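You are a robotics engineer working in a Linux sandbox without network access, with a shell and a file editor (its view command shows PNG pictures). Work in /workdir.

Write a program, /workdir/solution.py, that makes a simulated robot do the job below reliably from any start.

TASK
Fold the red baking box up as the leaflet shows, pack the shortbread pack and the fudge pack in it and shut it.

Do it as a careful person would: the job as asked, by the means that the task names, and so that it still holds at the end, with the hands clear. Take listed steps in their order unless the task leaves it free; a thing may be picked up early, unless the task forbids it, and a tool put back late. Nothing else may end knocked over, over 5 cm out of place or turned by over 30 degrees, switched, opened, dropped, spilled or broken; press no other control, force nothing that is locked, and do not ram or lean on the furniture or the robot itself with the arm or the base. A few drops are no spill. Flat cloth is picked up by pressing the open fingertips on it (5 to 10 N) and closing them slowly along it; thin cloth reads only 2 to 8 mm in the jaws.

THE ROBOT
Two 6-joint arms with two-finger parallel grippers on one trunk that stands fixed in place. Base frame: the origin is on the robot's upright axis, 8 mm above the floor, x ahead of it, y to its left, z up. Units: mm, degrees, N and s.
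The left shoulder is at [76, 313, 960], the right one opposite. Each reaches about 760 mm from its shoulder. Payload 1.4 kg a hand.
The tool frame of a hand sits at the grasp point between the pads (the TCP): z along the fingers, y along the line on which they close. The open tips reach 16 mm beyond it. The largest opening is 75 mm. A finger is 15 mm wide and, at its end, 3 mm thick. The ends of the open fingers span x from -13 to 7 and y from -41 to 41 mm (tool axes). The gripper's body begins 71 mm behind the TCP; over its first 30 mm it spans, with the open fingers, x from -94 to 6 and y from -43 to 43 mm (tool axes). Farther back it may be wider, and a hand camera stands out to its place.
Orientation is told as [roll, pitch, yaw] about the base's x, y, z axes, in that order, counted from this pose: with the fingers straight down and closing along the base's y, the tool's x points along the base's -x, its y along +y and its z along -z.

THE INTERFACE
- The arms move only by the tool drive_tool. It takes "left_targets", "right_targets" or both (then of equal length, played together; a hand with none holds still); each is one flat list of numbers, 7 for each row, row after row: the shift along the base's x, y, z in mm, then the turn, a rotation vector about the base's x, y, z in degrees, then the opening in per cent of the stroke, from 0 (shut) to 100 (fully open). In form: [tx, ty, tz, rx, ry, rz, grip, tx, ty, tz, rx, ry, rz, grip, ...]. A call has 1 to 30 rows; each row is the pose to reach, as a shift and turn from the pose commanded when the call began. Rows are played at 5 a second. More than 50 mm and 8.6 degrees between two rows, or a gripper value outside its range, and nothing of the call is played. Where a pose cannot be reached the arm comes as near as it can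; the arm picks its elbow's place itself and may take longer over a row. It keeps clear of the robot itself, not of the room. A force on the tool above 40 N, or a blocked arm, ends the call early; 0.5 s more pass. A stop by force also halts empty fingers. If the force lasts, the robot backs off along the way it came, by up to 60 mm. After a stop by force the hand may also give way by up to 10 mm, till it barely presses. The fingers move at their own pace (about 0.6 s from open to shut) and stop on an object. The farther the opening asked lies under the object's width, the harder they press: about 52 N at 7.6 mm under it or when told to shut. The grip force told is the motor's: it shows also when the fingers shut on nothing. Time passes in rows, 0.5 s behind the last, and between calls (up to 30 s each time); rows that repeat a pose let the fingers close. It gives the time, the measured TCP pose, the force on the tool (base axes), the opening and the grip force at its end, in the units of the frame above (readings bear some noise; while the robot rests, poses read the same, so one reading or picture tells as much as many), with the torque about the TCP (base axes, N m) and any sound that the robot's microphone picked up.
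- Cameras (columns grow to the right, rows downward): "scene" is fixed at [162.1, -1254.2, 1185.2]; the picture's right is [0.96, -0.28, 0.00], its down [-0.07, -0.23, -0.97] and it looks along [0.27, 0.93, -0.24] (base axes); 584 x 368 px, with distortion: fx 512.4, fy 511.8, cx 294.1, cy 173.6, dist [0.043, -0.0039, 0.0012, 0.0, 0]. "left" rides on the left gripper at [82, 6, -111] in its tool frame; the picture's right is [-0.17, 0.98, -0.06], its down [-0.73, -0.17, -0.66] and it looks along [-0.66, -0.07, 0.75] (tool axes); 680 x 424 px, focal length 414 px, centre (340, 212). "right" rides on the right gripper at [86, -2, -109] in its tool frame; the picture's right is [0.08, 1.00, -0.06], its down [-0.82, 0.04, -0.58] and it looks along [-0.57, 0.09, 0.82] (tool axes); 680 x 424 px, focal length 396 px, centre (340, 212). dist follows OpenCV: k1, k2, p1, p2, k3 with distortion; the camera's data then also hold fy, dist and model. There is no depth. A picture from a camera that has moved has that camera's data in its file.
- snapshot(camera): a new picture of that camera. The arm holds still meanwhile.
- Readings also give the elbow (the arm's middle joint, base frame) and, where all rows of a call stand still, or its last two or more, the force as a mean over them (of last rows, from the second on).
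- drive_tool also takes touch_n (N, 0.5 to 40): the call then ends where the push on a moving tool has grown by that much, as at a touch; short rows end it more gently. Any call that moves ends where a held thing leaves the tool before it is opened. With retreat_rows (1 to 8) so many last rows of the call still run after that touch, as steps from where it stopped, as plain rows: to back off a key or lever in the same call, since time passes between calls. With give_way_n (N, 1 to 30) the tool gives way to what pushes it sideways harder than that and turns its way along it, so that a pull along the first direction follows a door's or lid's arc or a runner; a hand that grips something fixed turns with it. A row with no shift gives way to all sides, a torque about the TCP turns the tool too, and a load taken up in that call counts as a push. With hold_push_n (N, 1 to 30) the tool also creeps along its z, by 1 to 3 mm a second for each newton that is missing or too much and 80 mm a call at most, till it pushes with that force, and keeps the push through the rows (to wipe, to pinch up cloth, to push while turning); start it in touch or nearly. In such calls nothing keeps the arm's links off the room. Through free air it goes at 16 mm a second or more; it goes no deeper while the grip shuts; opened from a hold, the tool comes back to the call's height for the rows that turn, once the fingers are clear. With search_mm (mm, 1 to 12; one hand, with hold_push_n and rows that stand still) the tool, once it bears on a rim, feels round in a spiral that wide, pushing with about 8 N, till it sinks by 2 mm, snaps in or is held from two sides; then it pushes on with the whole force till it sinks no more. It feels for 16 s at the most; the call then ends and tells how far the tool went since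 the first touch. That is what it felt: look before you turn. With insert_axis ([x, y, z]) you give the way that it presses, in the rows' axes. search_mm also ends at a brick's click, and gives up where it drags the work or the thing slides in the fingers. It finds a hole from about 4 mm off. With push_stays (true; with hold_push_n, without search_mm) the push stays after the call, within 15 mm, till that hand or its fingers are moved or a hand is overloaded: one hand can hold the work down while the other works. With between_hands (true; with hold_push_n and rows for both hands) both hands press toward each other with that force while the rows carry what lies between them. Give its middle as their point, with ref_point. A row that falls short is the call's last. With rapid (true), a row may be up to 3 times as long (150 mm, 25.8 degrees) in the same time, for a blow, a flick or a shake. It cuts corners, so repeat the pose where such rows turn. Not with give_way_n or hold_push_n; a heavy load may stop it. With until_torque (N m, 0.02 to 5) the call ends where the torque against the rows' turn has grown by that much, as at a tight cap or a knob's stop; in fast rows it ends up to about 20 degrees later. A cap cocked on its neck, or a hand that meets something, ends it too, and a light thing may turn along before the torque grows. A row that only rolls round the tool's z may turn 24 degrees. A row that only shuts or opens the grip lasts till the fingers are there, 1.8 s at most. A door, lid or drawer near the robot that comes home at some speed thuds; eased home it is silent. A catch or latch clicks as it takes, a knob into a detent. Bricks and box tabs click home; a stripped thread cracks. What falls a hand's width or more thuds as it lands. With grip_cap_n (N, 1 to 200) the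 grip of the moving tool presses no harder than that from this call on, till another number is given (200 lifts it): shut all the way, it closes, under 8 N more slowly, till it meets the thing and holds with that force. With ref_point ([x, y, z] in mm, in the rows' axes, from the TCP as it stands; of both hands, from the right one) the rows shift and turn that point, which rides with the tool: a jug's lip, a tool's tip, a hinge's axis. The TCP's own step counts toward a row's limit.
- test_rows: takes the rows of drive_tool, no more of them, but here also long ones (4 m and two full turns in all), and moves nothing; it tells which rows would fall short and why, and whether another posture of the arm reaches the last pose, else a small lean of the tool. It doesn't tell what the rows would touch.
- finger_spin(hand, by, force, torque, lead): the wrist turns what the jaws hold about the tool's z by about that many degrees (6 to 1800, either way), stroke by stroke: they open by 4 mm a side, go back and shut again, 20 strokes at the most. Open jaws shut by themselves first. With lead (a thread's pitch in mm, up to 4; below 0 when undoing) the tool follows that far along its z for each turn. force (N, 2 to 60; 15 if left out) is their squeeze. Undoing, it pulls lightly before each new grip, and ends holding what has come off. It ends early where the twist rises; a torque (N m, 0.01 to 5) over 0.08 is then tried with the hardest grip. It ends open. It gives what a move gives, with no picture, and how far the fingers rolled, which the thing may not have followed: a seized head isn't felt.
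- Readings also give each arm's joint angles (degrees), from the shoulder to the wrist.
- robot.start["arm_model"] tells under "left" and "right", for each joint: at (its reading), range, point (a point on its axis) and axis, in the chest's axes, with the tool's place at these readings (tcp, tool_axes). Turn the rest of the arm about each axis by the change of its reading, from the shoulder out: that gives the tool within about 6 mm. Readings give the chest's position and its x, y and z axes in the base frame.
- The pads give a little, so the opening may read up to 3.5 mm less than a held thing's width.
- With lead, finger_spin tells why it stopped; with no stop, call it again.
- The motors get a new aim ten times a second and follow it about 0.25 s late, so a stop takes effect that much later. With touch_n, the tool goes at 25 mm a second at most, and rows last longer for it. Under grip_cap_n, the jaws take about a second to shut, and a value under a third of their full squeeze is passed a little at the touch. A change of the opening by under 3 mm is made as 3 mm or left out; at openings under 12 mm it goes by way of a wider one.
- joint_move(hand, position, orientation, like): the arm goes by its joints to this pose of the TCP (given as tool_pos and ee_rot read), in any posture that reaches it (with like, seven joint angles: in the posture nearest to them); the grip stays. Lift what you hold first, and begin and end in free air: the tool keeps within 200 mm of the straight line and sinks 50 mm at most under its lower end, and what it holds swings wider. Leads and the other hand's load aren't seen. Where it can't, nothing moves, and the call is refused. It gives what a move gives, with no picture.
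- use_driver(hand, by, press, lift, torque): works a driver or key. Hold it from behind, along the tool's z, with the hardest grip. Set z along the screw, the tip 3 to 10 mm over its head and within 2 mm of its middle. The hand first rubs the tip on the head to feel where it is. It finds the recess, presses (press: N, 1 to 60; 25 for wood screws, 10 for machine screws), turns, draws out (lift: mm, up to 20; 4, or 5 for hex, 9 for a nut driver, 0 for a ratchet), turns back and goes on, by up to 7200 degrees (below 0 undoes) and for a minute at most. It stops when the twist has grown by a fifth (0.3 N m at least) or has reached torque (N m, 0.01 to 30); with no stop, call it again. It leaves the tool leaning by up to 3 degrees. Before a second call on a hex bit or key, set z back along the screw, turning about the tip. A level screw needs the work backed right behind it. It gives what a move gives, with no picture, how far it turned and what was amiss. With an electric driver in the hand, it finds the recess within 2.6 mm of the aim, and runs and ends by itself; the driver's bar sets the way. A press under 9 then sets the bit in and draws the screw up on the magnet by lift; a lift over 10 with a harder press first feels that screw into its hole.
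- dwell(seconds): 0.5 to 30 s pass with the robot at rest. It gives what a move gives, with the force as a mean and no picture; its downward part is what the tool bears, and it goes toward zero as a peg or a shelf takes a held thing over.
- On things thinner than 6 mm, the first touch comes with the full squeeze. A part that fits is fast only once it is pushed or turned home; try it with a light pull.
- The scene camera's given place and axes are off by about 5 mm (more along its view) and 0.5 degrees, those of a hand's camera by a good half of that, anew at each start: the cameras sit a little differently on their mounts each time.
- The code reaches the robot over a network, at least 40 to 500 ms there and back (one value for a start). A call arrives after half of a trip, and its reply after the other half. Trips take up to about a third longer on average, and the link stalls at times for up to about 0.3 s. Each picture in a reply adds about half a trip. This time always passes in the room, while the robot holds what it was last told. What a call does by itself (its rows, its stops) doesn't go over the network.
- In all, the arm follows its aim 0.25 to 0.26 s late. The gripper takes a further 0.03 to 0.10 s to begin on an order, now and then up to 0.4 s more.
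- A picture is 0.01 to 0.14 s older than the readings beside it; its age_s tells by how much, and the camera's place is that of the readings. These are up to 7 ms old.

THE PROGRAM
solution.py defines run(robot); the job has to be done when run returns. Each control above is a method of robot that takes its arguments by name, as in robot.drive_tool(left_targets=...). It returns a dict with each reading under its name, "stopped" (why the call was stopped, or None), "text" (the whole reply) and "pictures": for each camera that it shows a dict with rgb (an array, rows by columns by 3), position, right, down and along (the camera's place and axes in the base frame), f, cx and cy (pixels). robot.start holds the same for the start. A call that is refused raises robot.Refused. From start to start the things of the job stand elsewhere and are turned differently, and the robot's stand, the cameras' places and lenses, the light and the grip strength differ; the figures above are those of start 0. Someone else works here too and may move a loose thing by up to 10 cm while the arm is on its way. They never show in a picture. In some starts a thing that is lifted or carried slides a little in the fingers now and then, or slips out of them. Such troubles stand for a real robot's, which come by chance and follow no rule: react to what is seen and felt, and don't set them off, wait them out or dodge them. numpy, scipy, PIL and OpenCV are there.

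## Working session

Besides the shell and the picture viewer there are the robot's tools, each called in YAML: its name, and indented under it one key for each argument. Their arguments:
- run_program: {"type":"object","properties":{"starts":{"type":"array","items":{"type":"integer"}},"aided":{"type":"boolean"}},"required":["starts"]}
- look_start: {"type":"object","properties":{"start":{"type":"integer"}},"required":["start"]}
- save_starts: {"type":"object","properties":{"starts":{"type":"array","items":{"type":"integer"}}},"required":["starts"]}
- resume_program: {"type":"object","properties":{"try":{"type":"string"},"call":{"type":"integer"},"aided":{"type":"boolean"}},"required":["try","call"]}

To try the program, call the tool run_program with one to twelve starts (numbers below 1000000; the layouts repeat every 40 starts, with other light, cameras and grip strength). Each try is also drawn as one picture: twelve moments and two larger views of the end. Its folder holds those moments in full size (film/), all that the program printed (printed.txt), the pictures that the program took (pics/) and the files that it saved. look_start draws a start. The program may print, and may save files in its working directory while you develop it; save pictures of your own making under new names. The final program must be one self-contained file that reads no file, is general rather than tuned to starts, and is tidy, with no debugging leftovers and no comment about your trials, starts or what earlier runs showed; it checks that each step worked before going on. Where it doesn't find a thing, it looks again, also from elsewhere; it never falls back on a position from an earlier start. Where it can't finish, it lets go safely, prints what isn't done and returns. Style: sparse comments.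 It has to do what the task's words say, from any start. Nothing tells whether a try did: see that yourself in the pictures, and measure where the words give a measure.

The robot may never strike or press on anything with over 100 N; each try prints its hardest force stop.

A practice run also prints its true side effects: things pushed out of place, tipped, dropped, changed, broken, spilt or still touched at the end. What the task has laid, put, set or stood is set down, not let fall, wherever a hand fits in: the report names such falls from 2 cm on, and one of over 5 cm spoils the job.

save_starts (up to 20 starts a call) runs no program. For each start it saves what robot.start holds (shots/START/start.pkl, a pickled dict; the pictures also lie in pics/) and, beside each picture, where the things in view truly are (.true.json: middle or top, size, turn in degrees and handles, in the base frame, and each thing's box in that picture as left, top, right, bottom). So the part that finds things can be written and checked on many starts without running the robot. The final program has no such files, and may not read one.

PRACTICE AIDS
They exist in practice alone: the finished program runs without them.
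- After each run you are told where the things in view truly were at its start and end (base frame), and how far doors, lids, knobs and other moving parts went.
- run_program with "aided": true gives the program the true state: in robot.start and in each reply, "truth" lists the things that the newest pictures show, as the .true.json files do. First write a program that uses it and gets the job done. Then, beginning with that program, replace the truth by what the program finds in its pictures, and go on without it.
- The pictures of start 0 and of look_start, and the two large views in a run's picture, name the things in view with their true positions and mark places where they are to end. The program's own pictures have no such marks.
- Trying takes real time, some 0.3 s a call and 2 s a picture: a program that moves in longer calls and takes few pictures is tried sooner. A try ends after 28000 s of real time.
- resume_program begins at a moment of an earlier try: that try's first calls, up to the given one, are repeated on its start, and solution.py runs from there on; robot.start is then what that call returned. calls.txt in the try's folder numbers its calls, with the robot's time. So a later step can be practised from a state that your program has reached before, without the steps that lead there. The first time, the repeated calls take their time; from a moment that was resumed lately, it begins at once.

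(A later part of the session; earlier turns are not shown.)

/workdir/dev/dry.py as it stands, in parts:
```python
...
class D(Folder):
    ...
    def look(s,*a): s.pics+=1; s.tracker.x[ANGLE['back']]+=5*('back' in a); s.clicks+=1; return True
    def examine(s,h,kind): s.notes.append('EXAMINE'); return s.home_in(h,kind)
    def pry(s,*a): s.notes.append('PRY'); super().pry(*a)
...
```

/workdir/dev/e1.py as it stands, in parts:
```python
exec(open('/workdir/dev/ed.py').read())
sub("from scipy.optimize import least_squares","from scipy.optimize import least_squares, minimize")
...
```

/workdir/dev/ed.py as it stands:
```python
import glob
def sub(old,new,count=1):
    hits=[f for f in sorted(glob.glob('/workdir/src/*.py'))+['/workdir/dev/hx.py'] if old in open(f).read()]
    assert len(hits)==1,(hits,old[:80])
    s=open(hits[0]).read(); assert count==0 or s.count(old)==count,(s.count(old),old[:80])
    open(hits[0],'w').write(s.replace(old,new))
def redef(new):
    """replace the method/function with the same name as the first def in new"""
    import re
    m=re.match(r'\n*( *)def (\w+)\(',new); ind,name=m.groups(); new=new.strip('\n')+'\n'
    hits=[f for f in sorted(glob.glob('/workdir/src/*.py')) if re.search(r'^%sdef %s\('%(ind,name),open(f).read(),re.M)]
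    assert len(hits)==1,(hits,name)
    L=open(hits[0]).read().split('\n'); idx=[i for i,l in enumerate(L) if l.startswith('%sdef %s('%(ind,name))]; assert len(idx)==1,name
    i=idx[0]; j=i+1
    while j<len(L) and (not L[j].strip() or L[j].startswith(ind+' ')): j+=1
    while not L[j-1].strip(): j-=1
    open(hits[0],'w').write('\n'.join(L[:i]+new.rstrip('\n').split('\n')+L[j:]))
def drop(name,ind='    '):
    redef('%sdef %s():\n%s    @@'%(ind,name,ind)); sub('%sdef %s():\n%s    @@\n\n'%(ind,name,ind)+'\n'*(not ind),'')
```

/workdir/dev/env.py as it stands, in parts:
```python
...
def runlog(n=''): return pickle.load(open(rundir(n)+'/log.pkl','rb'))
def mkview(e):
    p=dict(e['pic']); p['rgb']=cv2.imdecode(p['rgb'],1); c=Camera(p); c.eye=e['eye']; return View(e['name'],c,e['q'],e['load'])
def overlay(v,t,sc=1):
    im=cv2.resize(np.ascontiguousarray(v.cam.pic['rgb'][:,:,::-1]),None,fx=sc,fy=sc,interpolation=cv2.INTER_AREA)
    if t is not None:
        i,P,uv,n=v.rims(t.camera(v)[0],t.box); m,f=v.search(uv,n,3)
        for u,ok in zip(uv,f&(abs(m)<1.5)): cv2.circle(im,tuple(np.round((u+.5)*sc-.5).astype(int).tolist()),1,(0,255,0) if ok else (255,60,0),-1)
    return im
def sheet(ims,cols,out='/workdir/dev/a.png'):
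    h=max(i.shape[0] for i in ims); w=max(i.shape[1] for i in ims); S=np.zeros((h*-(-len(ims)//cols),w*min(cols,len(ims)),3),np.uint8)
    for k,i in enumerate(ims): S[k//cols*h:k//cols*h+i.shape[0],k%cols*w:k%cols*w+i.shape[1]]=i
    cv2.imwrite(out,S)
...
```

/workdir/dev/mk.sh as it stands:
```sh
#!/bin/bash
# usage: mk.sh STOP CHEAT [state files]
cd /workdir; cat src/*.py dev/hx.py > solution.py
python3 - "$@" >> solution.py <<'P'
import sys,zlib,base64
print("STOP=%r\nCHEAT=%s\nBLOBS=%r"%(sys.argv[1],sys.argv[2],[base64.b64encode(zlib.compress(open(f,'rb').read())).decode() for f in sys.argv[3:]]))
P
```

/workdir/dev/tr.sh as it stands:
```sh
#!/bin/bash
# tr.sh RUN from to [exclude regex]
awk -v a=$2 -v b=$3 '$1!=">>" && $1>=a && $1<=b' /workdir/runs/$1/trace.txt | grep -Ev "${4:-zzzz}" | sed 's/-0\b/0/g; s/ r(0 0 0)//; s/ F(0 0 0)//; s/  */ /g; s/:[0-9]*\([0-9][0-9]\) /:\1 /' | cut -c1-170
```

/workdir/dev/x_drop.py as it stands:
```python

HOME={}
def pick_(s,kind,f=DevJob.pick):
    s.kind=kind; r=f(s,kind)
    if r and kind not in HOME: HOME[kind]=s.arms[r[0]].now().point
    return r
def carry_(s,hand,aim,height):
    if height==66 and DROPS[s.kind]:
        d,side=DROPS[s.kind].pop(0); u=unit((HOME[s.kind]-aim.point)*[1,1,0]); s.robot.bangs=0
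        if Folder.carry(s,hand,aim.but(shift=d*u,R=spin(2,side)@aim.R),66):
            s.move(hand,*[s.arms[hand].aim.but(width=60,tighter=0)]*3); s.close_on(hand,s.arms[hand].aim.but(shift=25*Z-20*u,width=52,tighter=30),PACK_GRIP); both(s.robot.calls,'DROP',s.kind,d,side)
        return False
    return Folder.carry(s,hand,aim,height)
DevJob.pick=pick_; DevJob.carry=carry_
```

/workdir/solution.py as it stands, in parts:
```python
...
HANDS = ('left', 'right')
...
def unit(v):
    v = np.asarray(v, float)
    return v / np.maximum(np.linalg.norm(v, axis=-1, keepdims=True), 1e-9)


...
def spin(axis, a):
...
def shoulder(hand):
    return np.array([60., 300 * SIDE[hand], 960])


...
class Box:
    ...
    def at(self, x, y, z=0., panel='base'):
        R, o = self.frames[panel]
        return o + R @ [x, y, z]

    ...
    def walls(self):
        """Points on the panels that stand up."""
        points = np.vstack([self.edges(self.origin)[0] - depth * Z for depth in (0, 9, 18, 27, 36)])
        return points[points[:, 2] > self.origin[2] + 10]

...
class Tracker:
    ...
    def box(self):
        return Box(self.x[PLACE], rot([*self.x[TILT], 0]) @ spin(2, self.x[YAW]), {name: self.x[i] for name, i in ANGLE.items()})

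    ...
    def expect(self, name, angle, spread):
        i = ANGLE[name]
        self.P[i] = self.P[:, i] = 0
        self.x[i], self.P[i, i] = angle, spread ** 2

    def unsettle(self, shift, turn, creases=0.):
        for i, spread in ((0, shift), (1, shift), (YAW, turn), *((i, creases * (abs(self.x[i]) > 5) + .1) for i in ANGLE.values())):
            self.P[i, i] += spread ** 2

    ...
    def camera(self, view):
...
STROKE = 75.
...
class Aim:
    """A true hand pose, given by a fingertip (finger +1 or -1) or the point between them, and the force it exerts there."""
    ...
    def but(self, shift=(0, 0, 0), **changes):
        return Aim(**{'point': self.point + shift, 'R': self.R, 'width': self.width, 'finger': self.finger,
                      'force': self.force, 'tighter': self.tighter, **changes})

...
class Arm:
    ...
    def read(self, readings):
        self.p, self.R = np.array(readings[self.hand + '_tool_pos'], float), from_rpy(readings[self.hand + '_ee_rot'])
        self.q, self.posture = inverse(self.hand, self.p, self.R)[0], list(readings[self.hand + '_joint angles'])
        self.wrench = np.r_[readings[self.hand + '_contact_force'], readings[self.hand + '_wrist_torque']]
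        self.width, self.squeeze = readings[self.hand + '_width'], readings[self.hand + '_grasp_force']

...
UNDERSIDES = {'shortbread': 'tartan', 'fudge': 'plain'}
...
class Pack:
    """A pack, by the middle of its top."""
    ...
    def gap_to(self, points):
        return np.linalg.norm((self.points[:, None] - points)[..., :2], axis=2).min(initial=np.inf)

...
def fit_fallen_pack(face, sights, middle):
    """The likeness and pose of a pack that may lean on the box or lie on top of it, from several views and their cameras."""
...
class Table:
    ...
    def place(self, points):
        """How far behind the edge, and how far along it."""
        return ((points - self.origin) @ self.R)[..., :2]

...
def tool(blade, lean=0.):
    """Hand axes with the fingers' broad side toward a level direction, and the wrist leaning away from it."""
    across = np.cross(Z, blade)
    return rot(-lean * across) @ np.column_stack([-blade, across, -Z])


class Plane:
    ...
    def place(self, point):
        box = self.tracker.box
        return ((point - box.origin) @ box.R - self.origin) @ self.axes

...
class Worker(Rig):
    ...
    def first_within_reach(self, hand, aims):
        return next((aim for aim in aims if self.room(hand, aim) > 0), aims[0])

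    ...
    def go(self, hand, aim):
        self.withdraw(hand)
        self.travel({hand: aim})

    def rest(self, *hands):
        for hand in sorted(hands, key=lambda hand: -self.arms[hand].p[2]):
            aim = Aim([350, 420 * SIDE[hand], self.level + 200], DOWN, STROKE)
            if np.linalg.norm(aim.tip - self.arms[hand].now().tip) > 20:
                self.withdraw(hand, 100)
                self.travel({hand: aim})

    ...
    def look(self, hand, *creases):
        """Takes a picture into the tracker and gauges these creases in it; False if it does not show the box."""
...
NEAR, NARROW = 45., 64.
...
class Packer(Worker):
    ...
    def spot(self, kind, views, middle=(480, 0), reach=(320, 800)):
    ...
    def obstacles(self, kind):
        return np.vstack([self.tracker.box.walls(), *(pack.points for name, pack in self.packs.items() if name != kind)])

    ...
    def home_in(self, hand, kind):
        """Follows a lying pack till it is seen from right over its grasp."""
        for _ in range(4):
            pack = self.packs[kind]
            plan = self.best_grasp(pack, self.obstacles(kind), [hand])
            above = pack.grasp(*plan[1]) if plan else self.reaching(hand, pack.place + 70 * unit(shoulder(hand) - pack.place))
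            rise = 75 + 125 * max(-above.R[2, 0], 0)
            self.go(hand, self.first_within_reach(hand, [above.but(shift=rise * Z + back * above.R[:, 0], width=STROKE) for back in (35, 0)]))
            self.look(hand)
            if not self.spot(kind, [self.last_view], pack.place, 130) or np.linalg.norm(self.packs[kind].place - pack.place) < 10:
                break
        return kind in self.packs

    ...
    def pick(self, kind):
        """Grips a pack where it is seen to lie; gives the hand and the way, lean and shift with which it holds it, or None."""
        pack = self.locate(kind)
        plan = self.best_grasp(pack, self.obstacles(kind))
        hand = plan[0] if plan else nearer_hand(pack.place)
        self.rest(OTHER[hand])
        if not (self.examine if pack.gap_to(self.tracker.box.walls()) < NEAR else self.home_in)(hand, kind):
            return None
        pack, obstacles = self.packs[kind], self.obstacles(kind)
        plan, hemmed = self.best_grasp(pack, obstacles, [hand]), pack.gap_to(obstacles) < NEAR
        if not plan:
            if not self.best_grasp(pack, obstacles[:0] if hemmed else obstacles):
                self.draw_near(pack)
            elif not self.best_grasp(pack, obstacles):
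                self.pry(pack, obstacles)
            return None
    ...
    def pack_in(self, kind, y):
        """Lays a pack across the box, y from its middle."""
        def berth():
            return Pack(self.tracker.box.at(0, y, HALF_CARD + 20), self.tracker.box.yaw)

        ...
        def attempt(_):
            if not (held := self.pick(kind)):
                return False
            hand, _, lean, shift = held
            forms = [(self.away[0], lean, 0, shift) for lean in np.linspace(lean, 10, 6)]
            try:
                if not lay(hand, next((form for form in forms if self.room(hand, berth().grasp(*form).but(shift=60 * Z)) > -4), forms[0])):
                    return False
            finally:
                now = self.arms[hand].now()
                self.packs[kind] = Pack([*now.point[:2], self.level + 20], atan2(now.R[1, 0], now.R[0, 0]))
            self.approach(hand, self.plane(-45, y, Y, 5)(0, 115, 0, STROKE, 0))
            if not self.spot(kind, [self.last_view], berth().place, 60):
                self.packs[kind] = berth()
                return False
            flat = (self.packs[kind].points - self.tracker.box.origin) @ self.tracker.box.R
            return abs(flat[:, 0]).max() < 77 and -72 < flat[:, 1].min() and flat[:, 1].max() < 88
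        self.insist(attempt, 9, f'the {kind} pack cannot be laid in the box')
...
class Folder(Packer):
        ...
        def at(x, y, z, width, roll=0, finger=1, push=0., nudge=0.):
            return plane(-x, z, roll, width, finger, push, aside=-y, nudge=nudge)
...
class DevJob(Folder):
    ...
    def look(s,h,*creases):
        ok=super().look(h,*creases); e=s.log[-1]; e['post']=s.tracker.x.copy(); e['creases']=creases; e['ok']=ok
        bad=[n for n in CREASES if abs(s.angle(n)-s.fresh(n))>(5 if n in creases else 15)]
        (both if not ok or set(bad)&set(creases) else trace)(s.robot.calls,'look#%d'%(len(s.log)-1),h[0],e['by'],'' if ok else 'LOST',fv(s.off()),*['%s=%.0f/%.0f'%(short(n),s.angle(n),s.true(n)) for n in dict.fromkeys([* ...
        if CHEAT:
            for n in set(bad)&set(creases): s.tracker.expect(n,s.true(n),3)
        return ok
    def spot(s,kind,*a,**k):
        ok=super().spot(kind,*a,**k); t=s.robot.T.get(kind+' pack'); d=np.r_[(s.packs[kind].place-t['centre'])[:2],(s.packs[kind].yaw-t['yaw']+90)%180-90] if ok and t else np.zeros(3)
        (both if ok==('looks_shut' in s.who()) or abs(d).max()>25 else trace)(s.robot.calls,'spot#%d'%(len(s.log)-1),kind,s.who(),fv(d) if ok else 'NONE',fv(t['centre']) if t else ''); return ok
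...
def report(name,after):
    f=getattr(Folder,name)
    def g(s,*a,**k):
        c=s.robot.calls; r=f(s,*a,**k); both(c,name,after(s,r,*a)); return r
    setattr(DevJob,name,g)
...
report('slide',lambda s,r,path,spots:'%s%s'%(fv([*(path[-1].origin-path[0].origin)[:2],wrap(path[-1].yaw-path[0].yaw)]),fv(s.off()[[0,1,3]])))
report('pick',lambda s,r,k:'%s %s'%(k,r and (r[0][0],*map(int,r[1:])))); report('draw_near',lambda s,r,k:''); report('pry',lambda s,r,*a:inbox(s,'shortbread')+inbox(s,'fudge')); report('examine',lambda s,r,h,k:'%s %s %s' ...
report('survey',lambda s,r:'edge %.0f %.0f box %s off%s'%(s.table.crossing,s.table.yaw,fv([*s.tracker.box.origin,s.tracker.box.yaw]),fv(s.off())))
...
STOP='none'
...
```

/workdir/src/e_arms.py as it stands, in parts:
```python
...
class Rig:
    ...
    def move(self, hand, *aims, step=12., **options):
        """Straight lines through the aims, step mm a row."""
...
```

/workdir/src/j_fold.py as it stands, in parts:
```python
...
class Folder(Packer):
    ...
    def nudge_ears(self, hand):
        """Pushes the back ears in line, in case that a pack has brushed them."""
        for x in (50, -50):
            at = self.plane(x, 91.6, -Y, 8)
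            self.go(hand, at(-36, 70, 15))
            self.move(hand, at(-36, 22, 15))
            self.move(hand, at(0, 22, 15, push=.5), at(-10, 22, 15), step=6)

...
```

View /workdir/dev/a.png

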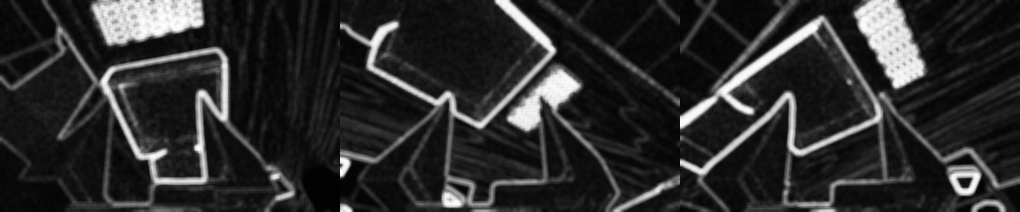

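```bash
cd /workdir && export OMP_NUM_THREADS=1 && python3 - <<'E'
exec(open('dev/ed.py').read())
redef('''
    def examine(self, hand, kind, place):
        """Looks from three sides for a pack that may have fallen against the box or on its face."""
        middle = np.array([*place[:2], self.level])
        out = unit((middle - shoulder(hand)) * [1, 1, 0])
        self.packs.pop(kind, None)
        self.tracker.unsettle(6, 3)
        for turns in ((-70, 70, 0), (-90, 90, 40)):
            sights = []
            for blade in (spin(2, turn) @ out for turn in turns):
                self.go(hand, self.first_within_reach(hand, [Aim(middle - 45 * blade - back * out + 150 * Z, tool(blade), STROKE) for back in range(0, 300, 20)]))
                self.look(hand)
                sights.append((self.last_view, self.tracker.camera(self.last_view)[0]))
            for face in (kind, UNDERSIDES[kind]):
                likeness, pack = fit_fallen_pack(face, sights, middle)
                if likeness > .7 and pack.up[2] > .6 and 10 < pack.place[2] - self.level < 80:
                    self.packs[kind] = pack if pack.gap_to(self.obstacles(kind)) < 15 else Pack([*pack.place[:2], self.level + 20], pack.yaw)
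                    return True
        return False
''')
sub("""        if not (self.examine if pack.gap_to(self.tracker.box.walls()) < NEAR else self.home_in)(hand, kind):
            return None""","""        if not (pack.gap_to(self.tracker.box.walls()) > NEAR and self.home_in(hand, kind) or self.examine(hand, kind, pack.place)):
            return None""")
sub("""            if not self.spot(kind, [self.last_view], berth().place, 60):
                self.packs[kind] = berth()
                return False
            flat = (self.packs[kind].points - self.tracker.box.origin) @ self.tracker.box.R
            return abs(flat[:, 0]).max() < 77 and -72 < flat[:, 1].min() and flat[:, 1].max() < 88""",
"""            if not (self.spot(kind, [self.last_view], berth().place, 60) or self.examine(hand, kind, berth().place)):
                return False
            inside = (self.packs[kind].points - self.tracker.box.origin) @ self.tracker.box.R
            return (abs(inside - [0, 8, 0]) < [77, 80, 40]).all()""")
E
dev/mk.sh none 0 runs/082_start88/state_pack_378.pkl; cat dev/x_drop.py >> solution.py; cat >> solution.py <<'E'
DROPS={'shortbread':[(60,5)],'fudge':[(-4,3)]}
def pk(s): s.rest(*HANDS); s.tracker.expect('back',1,2); HOME['fudge']=s.tracker.box.at(0,300); DROPS['fudge']=[(-131,3)]; s.pack_in('fudge',39); s.pack_in('shortbread',-29)
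DevJob.pack=pk; STOP='shut'
E
```

```text
(no output)
```

resume_program:
  try: "082_start88"
  call: 378
  aided: true

```text
start 88: the program ran to its end; ended at 670 s after 13 calls; force stops 0; side effects: none; picture: runs/091_start88/film.png
truly, at the start (base frame, mm): red baking box middle [533.0, 206.0, 749.0], turned 156.0 degrees; shortbread pack middle [423.0, 441.0, 758.0], turned -175.0 degrees; red baking box inside top [532.0, 204.0, 751.0], turned 156.0 degrees; fudge pack middle [613.0, -307.0, 758.0], turned -61.0 degrees; red baking box right lid wing middle [346.0, 38.0, 749.0], turned to 0.0 degrees (shut 90.0, open 0.0); red baking box right back ear middle [385.0, 146.0, 749.0], turned to 0.0 degrees (shut 90.0, open 0.0); red baking box right side middle [432.0, 251.0, 749.0], turned to 0.0 degrees (shut 90.0, open 0.0); red baking box lid flap middle [396.0, -97.0, 749.0], turned to 0.0 degrees (shut 90.0, open 0.0); red baking box lid middle [439.0, 0.0, 749.0], turned to 0.0 degrees (shut 90.0, open 0.0); red baking box right front ear middle [481.0, 358.0, 749.0], turned to -0.0 degrees (shut 90.0, open 0.0); red baking box back wall middle [485.0, 100.0, 749.0], turned to -0.0 degrees (shut 90.0, open 0.0); red baking box left lid wing middle [530.0, -45.0, 749.0], turned to 0.0 degrees (shut 90.0, open 0.0); red baking box front wall middle [581.0, 311.0, 749.0], turned to -0.0 degrees (shut 90.0, open 0.0); red baking box wall top middle [592.0, 336.0, 749.0], turned to -0.0 degrees (shut 90.0, open 0.0); red baking box inner wall middle [603.0, 360.0, 749.0], turned to 0.0 degrees (shut 90.0, open 0.0); red baking box left back ear middle [586.0, 55.0, 749.0], turned to 0.0 degrees (shut 90.0, open 0.0)
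truly, at the end (base frame, mm): red baking box middle [386.0, 24.0, 749.0], turned 178.0 degrees; shortbread pack middle [395.0, 442.0, 758.0], turned -135.0 degrees; red baking box inside top [386.0, 23.0, 751.0], turned 178.0 degrees; fudge pack middle [613.0, -307.0, 758.0], turned -61.0 degrees; red baking box left lid wing middle [461.0, -207.0, 768.0], turned to 92.6 degrees (shut 90.0, open 0.0); red baking box lid flap middle [377.0, -298.0, 766.0], turned to 60.2 degrees (shut 90.0, open 0.0); red baking box lid middle [380.0, -202.0, 750.0], turned to -0.3 degrees (shut 90.0, open 0.0); red baking box right lid wing middle [299.0, -203.0, 768.0], turned to 92.8 degrees (shut 90.0, open 0.0); red baking box left back ear middle [443.0, -66.0, 774.0], turned to 88.5 degrees (shut 90.0, open 0.0); red baking box back wall middle [383.0, -91.0, 750.0], turned to 0.3 degrees (shut 90.0, open 0.0); red baking box right back ear middle [324.0, -62.0, 774.0], turned to 90.8 degrees (shut 90.0, open 0.0); red baking box wall top middle [388.0, 113.0, 797.0], turned to 89.8 degrees (shut 90.0, open 0.0); red baking box left side middle [473.0, 22.0, 774.0], turned to 89.2 degrees (shut 90.0, open 0.0); red baking box right front ear middle [330.0, 114.0, 774.0], turned to 89.6 degrees (shut 90.0, open 0.0); red baking box front wall middle [388.0, 116.0, 774.0], turned to 89.4 degrees (shut 90.0, open 0.0); red baking box inner wall middle [388.0, 109.0, 774.0], turned to 89.4 degrees (shut 90.0, open 0.0)
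truly, parts that move: red baking box right lid wing turns from 90 (shut) to 0 (open) degrees: 0 at the start, 0 to 92.8 on the way, 92.8 at the end; red baking box right back ear turns from 90 (shut) to 0 (open) degrees: 0 at the start, 0 to 90.8 on the way, 90.8 at the end; red baking box right side turns from 90 (shut) to 0 (open) degrees: 0 at the start, 0 to 89.2 on the way, 89.2 at the end; red baking box lid flap turns from 90 (shut) to 0 (open) degrees: 0 at the start, 0 to 60.2 on the way, 60.2 at the end; red baking box lid turns from 90 (shut) to 0 (open) degrees: 0 at the start, -0.3 to 0 on the way, -0.3 at the end; red baking box right front ear turns from 90 (shut) to 0 (open) degrees: -0 at the start, -0 to 89.6 on the way, 89.6 at the end; red baking box back wall turns from 90 (shut) to 0 (open) degrees: -0 at the start, -0 to 0.3 on the way, 0.3 at the end; red baking box left lid wing turns from 90 (shut) to 0 (open) degrees: 0 at the start, 0 to 92.6 on the way, 92.6 at the end
```

```bash
cd /workdir && r=$(ls runs | tail -1); cat runs/$r/out.txt
```

```text
384 look#0 r home_in:1257 LOST (2 1 -0 -0)
384 spot#0 fudge home_in:1258 NONE (613 -307 758)
xamine(hand, kind, pack.place)):
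                                                                                         ~~~~~~~~~~~~^^^^^^^^^^^^^^^^^^^^^^^^
  File "solution.py", line 1968, in g
    c=s.robot.calls; r=f(s,*a,**k); both(c,name,after(s,r,*a)); return r
                                                ~~~~~^^^^^^^^
TypeError: <lambda>() takes 4 positional arguments but 5 were given
```

```bash
cd /workdir && export OMP_NUM_THREADS=1 && python3 - <<'E'
exec(open('dev/ed.py').read())
sub("report('examine',lambda s,r,h,k:","report('examine',lambda s,r,h,k,_:")
sub("[above.but(shift=rise * Z + back * above.R[:, 0], width=STROKE) for back in (35, 0)]","[above.but(shift=(rise + 35 - back) * Z + back * above.R[:, 0], width=STROKE) for back in (35, 15, 0)]")
E
dev/mk.sh none 0 runs/082_start88/state_pack_378.pkl; cat dev/x_drop.py >> solution.py; cat >> solution.py <<'E'
DROPS={'shortbread':[(60,5)],'fudge':[(-4,3)]}
def pk(s): s.rest(*HANDS); s.tracker.expect('back',1,2); HOME['fudge']=s.tracker.box.at(0,300); DROPS['fudge']=[(-131,3)]; s.pack_in('fudge',39); s.pack_in('shortbread',-29)
DevJob.pack=pk; STOP='shut'
E
```

```text
(no output)
```

resume_program:
  try: "082_start88"
  call: 378
  aided: true

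```text
start 88: the program ran to its end; ended at 787 s after 77 calls; force stops 0; side effects: fudge pack was let fall 4 cm into its place; picture: runs/092_start88/film.png
truly, at the start (base frame, mm): red baking box middle [533.0, 206.0, 749.0], turned 156.0 degrees; shortbread pack middle [423.0, 441.0, 758.0], turned -175.0 degrees; red baking box inside top [532.0, 204.0, 751.0], turned 156.0 degrees; fudge pack middle [613.0, -307.0, 758.0], turned -61.0 degrees; red baking box right lid wing middle [346.0, 38.0, 749.0], turned to 0.0 degrees (shut 90.0, open 0.0); red baking box right back ear middle [385.0, 146.0, 749.0], turned to 0.0 degrees (shut 90.0, open 0.0); red baking box right side middle [432.0, 251.0, 749.0], turned to 0.0 degrees (shut 90.0, open 0.0); red baking box lid flap middle [396.0, -97.0, 749.0], turned to 0.0 degrees (shut 90.0, open 0.0); red baking box lid middle [439.0, 0.0, 749.0], turned to 0.0 degrees (shut 90.0, open 0.0); red baking box right front ear middle [481.0, 358.0, 749.0], turned to -0.0 degrees (shut 90.0, open 0.0); red baking box back wall middle [485.0, 100.0, 749.0], turned to -0.0 degrees (shut 90.0, open 0.0); red baking box left lid wing middle [530.0, -45.0, 749.0], turned to 0.0 degrees (shut 90.0, open 0.0); red baking box front wall middle [581.0, 311.0, 749.0], turned to -0.0 degrees (shut 90.0, open 0.0); red baking box wall top middle [592.0, 336.0, 749.0], turned to -0.0 degrees (shut 90.0, open 0.0); red baking box inner wall middle [603.0, 360.0, 749.0], turned to 0.0 degrees (shut 90.0, open 0.0); red baking box left back ear middle [586.0, 55.0, 749.0], turned to 0.0 degrees (shut 90.0, open 0.0)
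truly, at the end (base frame, mm): red baking box middle [386.0, 25.0, 749.0], turned 178.0 degrees; shortbread pack middle [387.0, 54.0, 761.0], turned 178.0 degrees; red baking box inside top [385.0, 23.0, 751.0], turned 178.0 degrees; fudge pack middle [382.0, -20.0, 761.0], turned -1.0 degrees; red baking box wall top middle [388.0, 113.0, 797.0], turned to 89.8 degrees (shut 90.0, open 0.0); red baking box right side middle [299.0, 27.0, 774.0], turned to 89.2 degrees (shut 90.0, open 0.0); red baking box right front ear middle [330.0, 114.0, 774.0], turned to 89.6 degrees (shut 90.0, open 0.0); red baking box inner wall middle [388.0, 109.0, 774.0], turned to 89.4 degrees (shut 90.0, open 0.0); red baking box front wall middle [388.0, 116.0, 774.0], turned to 89.4 degrees (shut 90.0, open 0.0); red baking box right back ear middle [323.0, -62.0, 774.0], turned to 90.7 degrees (shut 90.0, open 0.0); red baking box left front ear middle [445.0, 111.0, 774.0], turned to 89.6 degrees (shut 90.0, open 0.0); red baking box left side middle [472.0, 22.0, 774.0], turned to 89.2 degrees (shut 90.0, open 0.0); red baking box left back ear middle [443.0, -66.0, 774.0], turned to 88.5 degrees (shut 90.0, open 0.0); red baking box back wall middle [382.0, -91.0, 750.0], turned to 0.9 degrees (shut 90.0, open 0.0); red baking box lid flap middle [377.0, -298.0, 767.0], turned to 60.2 degrees (shut 90.0, open 0.0); red baking box right lid wing middle [298.0, -203.0, 769.0], turned to 92.8 degrees (shut 90.0, open 0.0)
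truly, parts that move: red baking box right lid wing turns from 90 (shut) to 0 (open) degrees: 0 at the start, 0 to 92.8 on the way, 92.8 at the end; red baking box right back ear turns from 90 (shut) to 0 (open) degrees: 0 at the start, 0 to 90.8 on the way, 90.7 at the end; red baking box right side turns from 90 (shut) to 0 (open) degrees: 0 at the start, 0 to 89.2 on the way, 89.2 at the end; red baking box lid flap turns from 90 (shut) to 0 (open) degrees: 0 at the start, 0 to 60.2 on the way, 60.2 at the end; red baking box lid turns from 90 (shut) to 0 (open) degrees: 0 at the start, -1.1 to 0 on the way, -1.1 at the end; red baking box right front ear turns from 90 (shut) to 0 (open) degrees: -0 at the start, -0 to 89.6 on the way, 89.6 at the end; red baking box back wall turns from 90 (shut) to 0 (open) degrees: -0 at the start, -0 to 0.9 on the way, 0.9 at the end; red baking box left lid wing turns from 90 (shut) to 0 (open) degrees: 0 at the start, 0 to 92.6 on the way, 92.6 at the end
```

```bash
cd /workdir && r=$(ls runs | tail -1); cat runs/$r/out.txt
```

```text
384 look#0 r home_in:1257 LOST (2 1 -0 -0)
384 spot#0 fudge home_in:1258 NONE (613 -307 758)
384 examine fudge (-237 324 9 121) (-237 325 9 120 0 0)
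382 pick fudge ('r', -1, 20, 0)
401 DROP fudge -131 3
402 examine fudge (0 -89 60 3) (-2 -157 8 1 0 0)
401 pick fudge ('l', 1, 0, 0)
382 pack_in (3 45 12 1)
429 look#9 l home_in:1257 LOST (3 -2 -0 -0)
427 pick shortbread ('l', 1, 0, 0)
! 435 stopped in  (left hand): held thing left tool; commanded pose is now m
439 look#10 l home_in:1257 LOST (3 -2 -0 -0)
437 pick shortbread ('l', 1, 0, 0)
427 pack_in (-0 -29 12 0)
END t=787 calls=455 pics=13
```

```bash
cd /workdir && export OMP_NUM_THREADS=1; dev/tr.sh 092_start88 398 440; python3 - <<'E'
exec(open('dev/env.py').read())
L=runlog('092')
sheet([overlay(mkview(L[i]),None,.5) for i in (0,4,6,7,8)],3)
E
```

```text
398 lay:51 r (-2 -93 72) e(-2 -1 -1) F(0 0 1) |8 w60/0 
399 close_on:28 r (7 -98 80) e(8 14 -18) r(3 -2 0) F(-1 -1 -3) |2 w24/0 
400 close_on:28 r (7 -101 81) e(7 11 -17) r(3 -2 0) F(0 0 -1) |2 w21/0 
401 close_on:28 r (6 -101 81) e(7 11 -17) r(3 -2 0) F(0 0 -1) |2 w21/0 
402 travel:63 r (26 444 197) e(0 0 -2) r(0 -1 0) |3 w75/0 
404 travel:63 l (1 -145 146) e(-1 1 -2) F(0 0 2) |2 w75/0 
405 look#4 l examine:72 (2 -2 0 0)
407 travel:63 l (36 -72 147) e(0 -1 -1) |4 w75/0 dB(2 -2 0 0)
408 look#5 l examine:72 (2 -32 0 -3)
409 travel:63 l (40 -155 147) e(1 0 -1) F(0 0 1) |4 w75/0 dB(2 -32 0 -3)
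410 look#6 l examine:72 (1 -70 0 -2)
411 travel:63 l (-4 -156 72) e(-2 1 0) |2 w64/0 dB(1 -70 0 -2)
412 pick:00 l (-1 -157 27) e(1 0 -1) |2 w64/0 
413 pick:03 l (-1 -156 2) e(2 1 0) F(0 0 1) |2 w64/0 
414 close_on:28 l (-1 -158 2) e(1 -1 0) F(0 0 -1) |7 w46/10 
415 withdraw:05 l (0 -158 102) e(2 -1 -6) r(0 -1 0) F(0 0 2) |4 w46/12 
416 travel:63 l (1 38 72) e(1 -1 0) F(0 0 2) |6 w46/11 
417 look#7 l lay:53 (4 -3 0 0)
418 travel:63 l (1 36 56) e(1 -3 -6) r(-1 0 0) F(0 0 4) |9 w46/11 dB(4 -3 0 0)
419 settle:44 l (1 37 61) e(1 -2 0) F(0 0 3) |5 w46/11 
420 settle:44 l (-1 41 62) e(-1 2 0) F(0 0 4) |10 w46/11 
421 set_down:28 l (0 40 34) e(0 1 -1) F(0 0 3) |5 w46/12 
422 set_down:28 l (-1 41 17) e(-1 2 1) F(0 0 2) |1 w46/12 
423 set_down:28 l (-2 41 4) e(-2 2 2) F(0 0 2) |0 w46/11 
424 set_down:31 l (-2 42 4) e(-1 1 0) F(0 0 3) |1 w63/0 
425 withdraw:05 l (-1 39 76) e(1 -2 -3) F(0 0 1) |6 w63/0 
426 travel:63 l (46 39 112) e(1 0 -3) F(0 0 1) |5 w75/0 
427 look#8 l pack_in:76 (3 -2 0 0)
427 spot#8 fudge pack_in:76 (3 -2 0) (382 -20 761)
428 travel:63 l (27 -391 77) e(1 -1 0) F(0 0 -1) |2 w75/0 
429 spot#9 shortbread home_in:58 (2 -2 0) (395 442 758)
430 travel:63 l (4 -417 56) e(0 0 0) |5 w75/0 
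431 pick:00 l (5 -417 26) e(1 0 -1) F(0 0 1) |2 w75/0 
432 pick:03 l (5 -416 0) e(1 1 -1) F(0 0 1) |1 w75/0 
433 close_on:28 l (5 -417 1) e(1 -1 0) |2 w52/2 
434 close_on:28 l (4 -416 1) e(0 1 -1) |3 w51/12 
436 play:93 r (24 442 197) e(-1 -2 -2) |2 w75/0 
436 withdraw:05 l (5 -415 68) F(-2 -2 0) |1 w24/0 
438 travel:63 l (27 -392 75) e(0 0 -2) F(0 0 1) |3 w75/0 
439 spot#10 shortbread home_in:58 (4 -3 0) (394 442 758)
440 travel:63 l (4 -415 57) e(1 1 0) F(0 0 1) |2 w75/0 
```

View /workdir/dev/a.png

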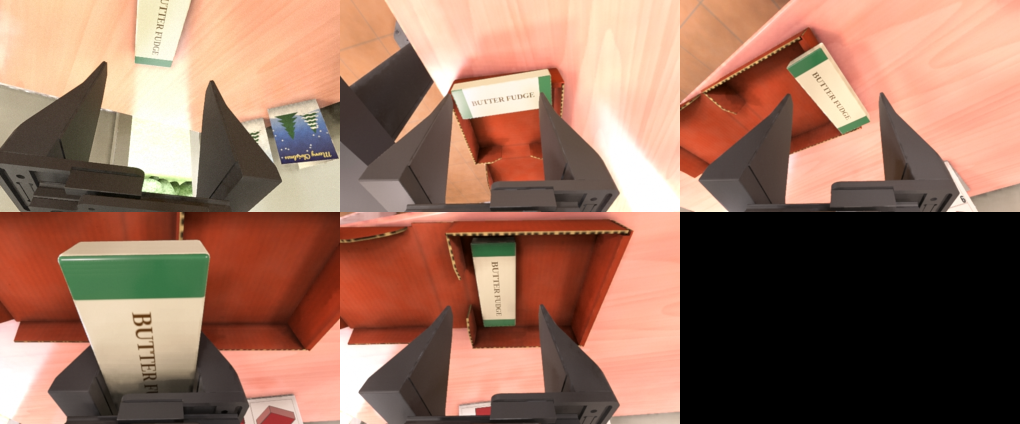

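```bash
cd /workdir && export OMP_NUM_THREADS=1 && python3 - <<'E'
exec(open('dev/ed.py').read())
sub("""                if likeness > .7 and pack.up[2] > .6 and 10 < pack.place[2] - self.level < 80:
                    self.packs[kind] = pack if pack.gap_to(self.obstacles(kind)) < 15 else Pack([*pack.place[:2], self.level + 20], pack.yaw)
""","""                raised = pack.place[2] - self.level - 20
                if likeness > .7 and pack.up[2] > .6 and -10 < raised < 60:
                    self.packs[kind] = pack if raised > 6 else Pack(pack.place - raised * Z, pack.yaw)
""")
sub("self.move(hand, at(0, 22, 15, push=.5)","self.move(hand, at(4, 22, 15, push=.5)")
sub("in case that a pack has brushed them","in case a pack has brushed them")
E
sed -i 's/def examine(s,h,kind):/def examine(s,h,kind,p):/' dev/dry.py; cp -r src dev/bak/src_093; dev/mk.sh none 0
```

```text
(no output)
```

run_program:
  starts: [93,94,95,96,97,98,99,100,101,102,103,104]
  aided: true

```text
start 93: the program ran to its end; ended at 979 s after 511 calls; force stops 0; side effects: none; picture: runs/093_start93/film.png
truly, at the start (base frame, mm): red baking box middle [421.0, -53.0, 734.0], turned 27.0 degrees; shortbread pack middle [376.0, 364.0, 742.0], turned 168.0 degrees; red baking box inside top [420.0, -51.0, 735.0], turned 27.0 degrees; fudge pack middle [332.0, -407.0, 742.0], turned 139.0 degrees; red baking box left front ear middle [376.0, -208.0, 734.0], turned to -0.0 degrees (shut 90.0, open 0.0); red baking box left side middle [322.0, -103.0, 734.0], turned to 0.0 degrees (shut 90.0, open 0.0); red baking box front wall middle [474.0, -156.0, 734.0], turned to -0.0 degrees (shut 90.0, open 0.0); red baking box wall top middle [486.0, -180.0, 734.0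], turned to -0.0 degrees (shut 90.0, open 0.0); red baking box inner wall middle [499.0, -204.0, 734.0], turned to 0.0 degrees (shut 90.0, open 0.0); red baking box left lid wing middle [227.0, 105.0, 734.0], turned to 0.0 degrees (shut 90.0, open 0.0); red baking box left back ear middle [270.0, -1.0, 734.0], turned to 0.0 degrees (shut 90.0, open 0.0); red baking box lid middle [318.0, 149.0, 734.0], turned to 0.0 degrees (shut 90.0, open 0.0); red baking box back wall middle [368.0, 50.0, 734.0], turned to -0.0 degrees (shut 90.0, open 0.0); red baking box right front ear middle [573.0, -107.0, 734.0], turned to -0.0 degrees (shut 90.0, open 0.0); red baking box right side middle [520.0, -2.0, 734.0], turned to 0.0 degrees (shut 90.0, open 0.0); red baking box lid flap middle [270.0, 243.0, 734.0], turned to 0.0 degrees (shut 90.0, open 0.0)
truly, at the end (base frame, mm): red baking box middle [390.0, -31.0, 734.0], turned 2.0 degrees; shortbread pack middle [388.0, 8.0, 745.0], turned -178.0 degrees; fudge pack middle [388.0, -62.0, 745.0], turned -178.0 degrees; red baking box wall top middle [393.0, -120.0, 782.0], turned to 90.0 degrees (shut 90.0, open 0.0); red baking box front wall middle [393.0, -123.0, 758.0], turned to 89.4 degrees (shut 90.0, open 0.0); red baking box inner wall middle [393.0, -116.0, 758.0], turned to 89.1 degrees (shut 90.0, open 0.0); red baking box lid flap middle [393.0, -112.0, 762.0], turned to 87.4 degrees (shut 90.0, open 0.0); red baking box right front ear middle [450.0, -117.0, 758.0], turned to 89.6 degrees (shut 90.0, open 0.0); red baking box back wall middle [387.0, 61.0, 758.0], turned to 87.9 degrees (shut 90.0, open 0.0); red baking box right back ear middle [446.0, 59.0, 758.0], turned to 90.8 degrees (shut 90.0, open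 0.0); red baking box lid middle [390.0, -24.0, 781.0], turned to 92.3 degrees (shut 90.0, open 0.0); red baking box left side middle [303.0, -34.0, 758.0], turned to 89.2 degrees (shut 90.0, open 0.0)
truly, parts that move: red baking box left front ear turns from 90 (shut) to 0 (open) degrees: -0 at the start, -28 to 172 on the way, 89.6 at the end; red baking box left side turns from 90 (shut) to 0 (open) degrees: 0 at the start, 0 to 147.5 on the way, 89.2 at the end; red baking box front wall turns from 90 (shut) to 0 (open) degrees: -0 at the start, -0.1 to 90.5 on the way, 89.4 at the end; red baking box wall top turns from 90 (shut) to 0 (open) degrees: -0 at the start, -0 to 97.4 on the way, 90 at the end; red baking box inner wall turns from 90 (shut) to 0 (open) degrees: 0 at the start, 0 to 108.3 on the way, 89.1 at the end; red baking box left lid wing turns from 90 (shut) to 0 (open) degrees: 0 at the start, 0 to 172 on the way, 93.1 at the end; red baking box left back ear turns from 90 (shut) to 0 (open) degrees: 0 at the start, -28 to 172 on the way, 90.2 at the end; red baking box lid turns from 90 (shut) to 0 (open) degrees: 0 at the start, -1.6 to 92.3 on the way, 92.3 at the end

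start 94: the program ran to its end; ended at 1120 s after 525 calls; force stops 0; side effects: none; picture: runs/093_start94/film.png
truly, at the start (base frame, mm): red baking box middle [506.0, -7.0, 746.0], turned 24.0 degrees; shortbread pack middle [651.0, 366.0, 755.0], turned -142.0 degrees; red baking box inside top [505.0, -6.0, 748.0], turned 24.0 degrees; fudge pack middle [674.0, -435.0, 755.0], turned -89.0 degrees; red baking box lid flap middle [371.0, 296.0, 746.0], turned to 0.0 degrees (shut 90.0, open 0.0); red baking box lid middle [414.0, 199.0, 746.0], turned to 0.0 degrees (shut 90.0, open 0.0); red baking box left lid wing middle [320.0, 161.0, 746.0], turned to 0.0 degrees (shut 90.0, open 0.0); red baking box right lid wing middle [504.0, 243.0, 746.0], turned to 0.0 degrees (shut 90.0, open 0.0); red baking box left front ear middle [452.0, -160.0, 746.0], turned to -0.0 degrees (shut 90.0, open 0.0)
truly, at the end (base frame, mm): red baking box middle [409.0, -27.0, 746.0], turned 2.0 degrees; shortbread pack middle [402.0, 16.0, 758.0], turned -179.0 degrees; red baking box inside top [409.0, -25.0, 748.0], turned 2.0 degrees; fudge pack middle [405.0, -57.0, 758.0], turned -177.0 degrees; red baking box wall top middle [413.0, -116.0, 795.0], turned to 89.9 degrees (shut 90.0, open 0.0); red baking box inner wall middle [413.0, -112.0, 771.0], turned to 89.2 degrees (shut 90.0, open 0.0); red baking box lid flap middle [412.0, -107.0, 776.0], turned to 87.3 degrees (shut 90.0, open 0.0); red baking box right front ear middle [470.0, -113.0, 771.0], turned to 89.6 degrees (shut 90.0, open 0.0); red baking box back wall middle [406.0, 65.0, 771.0], turned to 87.4 degrees (shut 90.0, open 0.0); red baking box left back ear middle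 [346.0, 59.0, 771.0], turned to 89.4 degrees (shut 90.0, open 0.0); red baking box right back ear middle [466.0, 64.0, 771.0], turned to 89.4 degrees (shut 90.0, open 0.0); red baking box left side middle [323.0, -30.0, 771.0], turned to 89.2 degrees (shut 90.0, open 0.0); red baking box lid middle [409.0, -20.0, 795.0], turned to 92.2 degrees (shut 90.0, open 0.0); red baking box left lid wing middle [329.0, -26.0, 776.0], turned to 95.2 degrees (shut 90.0, open 0.0)
truly, parts that move: red baking box lid flap turns from 90 (shut) to 0 (open) degrees: 0 at the start, 0 to 111.3 on the way, 87.3 at the end; red baking box lid turns from 90 (shut) to 0 (open) degrees: 0 at the start, -1.1 to 92.2 on the way, 92.2 at the end; red baking box left lid wing turns from 90 (shut) to 0 (open) degrees: 0 at the start, 0 to 172 on the way, 95.2 at the end; red baking box right lid wing turns from 90 (shut) to 0 (open) degrees: 0 at the start, 0 to 172 on the way, 95.5 at the end; red baking box left front ear turns from 90 (shut) to 0 (open) degrees: -0 at the start, -24.3 to 172 on the way, 89.6 at the end; red baking box back wall turns from 90 (shut) to 0 (open) degrees: -0 at the start, -0 to 90.5 on the way, 87.4 at the end; red baking box left side turns from 90 (shut) to 0 (open) degrees: 0 at the start, 0 to 146.2 on the way, 89.2 at the end; red baking box left back ear turns from 90 (shut) to 0 (open) degrees: 0 at the start, -24.3 to 171.7 on the way, 89.4 at the end

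start 95: the program ran to its end; ended at 1017 s after 480 calls; force stops 0; side effects: none; picture: runs/093_start95/film.png
truly, at the start (base frame, mm): red baking box middle [505.0, 16.0, 746.0], turned -178.0 degrees; shortbread pack middle [483.0, 385.0, 754.0], turned 130.0 degrees; red baking box inside top [505.0, 15.0, 747.0], turned -178.0 degrees; fudge pack middle [526.0, -402.0, 754.0], turned 139.0 degrees; red baking box right front ear middle [389.0, 129.0, 746.0], turned to -0.0 degrees (shut 90.0, open 0.0); red baking box inner wall middle [498.0, 186.0, 746.0], turned to 0.0 degrees (shut 90.0, open 0.0); red baking box wall top middle [499.0, 159.0, 746.0], turned to -0.0 degrees (shut 90.0, open 0.0); red baking box front wall middle [500.0, 132.0, 746.0], turned to -0.0 degrees (shut 90.0, open 0.0); red baking box right side middle [394.0, 12.0, 746.0], turned to 0.0 degrees (shut 90.0, open 0.0); red baking box right back ear middle [399.0, -103.0, 746.0], turned to 0.0 degrees (shut 90.0, open 0.0); red baking box right lid wing middle [414.0, -217.0, 746.0], turned to 0.0 degrees (shut 90.0, open 0.0); red baking box left front ear middle [610.0, 138.0, 746.0], turned to -0.0 degrees (shut 90.0, open 0.0); red baking box back wall middle [510.0, -99.0, 746.0], turned to -0.0 degrees (shut 90.0, open 0.0); red baking box lid middle [514.0, -210.0, 746.0], turned to 0.0 degrees (shut 90.0, open 0.0); red baking box left side middle [615.0, 21.0, 746.0], turned to 0.0 degrees (shut 90.0, open 0.0); red baking box lid flap middle [519.0, -316.0, 746.0], turned to 0.0 degrees (shut 90.0, open 0.0)
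truly, at the end (base frame, mm): red baking box wall top middle [400.0, 120.0, 794.0], turned to 89.4 degrees (shut 90.0, open 0.0); red baking box front wall middle [400.0, 123.0, 770.0], turned to 89.4 degrees (shut 90.0, open 0.0); red baking box inner wall middle [400.0, 116.0, 770.0], turned to 89.8 degrees (shut 90.0, open 0.0); red baking box lid flap middle [400.0, 112.0, 774.0], turned to 88.0 degrees (shut 90.0, open 0.0); red baking box back wall middle [400.0, -61.0, 770.0], turned to 88.3 degrees (shut 90.0, open 0.0); red baking box lid middle [400.0, 25.0, 794.0], turned to 91.8 degrees (shut 90.0, open 0.0); red baking box right side middle [313.0, 31.0, 770.0], turned to 89.2 degrees (shut 90.0, open 0.0); red baking box right lid wing middle [320.0, 28.0, 775.0], turned to 96.7 degrees (shut 90.0, open 0.0)
truly, parts that move: red baking box right front ear turns from 90 (shut) to 0 (open) degrees: -0 at the start, -27.2 to 172 on the way, 89.6 at the end; red baking box inner wall turns from 90 (shut) to 0 (open) degrees: 0 at the start, 0 to 108.4 on the way, 89.8 at the end; red baking box wall top turns from 90 (shut) to 0 (open) degrees: -0 at the start, -0 to 97.4 on the way, 89.4 at the end; red baking box front wall turns from 90 (shut) to 0 (open) degrees: -0 at the start, -0.1 to 90.5 on the way, 89.4 at the end; red baking box right side turns from 90 (shut) to 0 (open) degrees: 0 at the start, 0 to 147.2 on the way, 89.2 at the end; red baking box right back ear turns from 90 (shut) to 0 (open) degrees: 0 at the start, -27.1 to 172 on the way, 92.1 at the end; red baking box right lid wing turns from 90 (shut) to 0 (open) degrees: 0 at the start, 0 to 172 on the way, 96.7 at the end; red baking box left front ear turns from 90 (shut)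 to 0 (open) degrees: -0 at the start, -39.5 to 166.4 on the way, 89.6 at the end

start 96: the program ran to its end; ended at 975 s after 501 calls; force stops 0; side effects: none; picture: runs/093_start96/film.png
truly, at the start (base frame, mm): red baking box middle [483.0, -65.0, 733.0], turned 55.0 degrees; shortbread pack middle [631.0, -302.0, 742.0], turned -44.0 degrees; red baking box inside top [482.0, -64.0, 735.0], turned 55.0 degrees; fudge pack middle [444.0, 401.0, 742.0], turned 137.0 degrees; red baking box left front ear middle [515.0, -223.0, 733.0], turned to -0.0 degrees (shut 90.0, open 0.0); red baking box right lid wing middle [354.0, 150.0, 733.0], turned to 0.0 degrees (shut 90.0, open 0.0); red baking box left side middle [419.0, -155.0, 733.0], turned to 0.0 degrees (shut 90.0, open 0.0)
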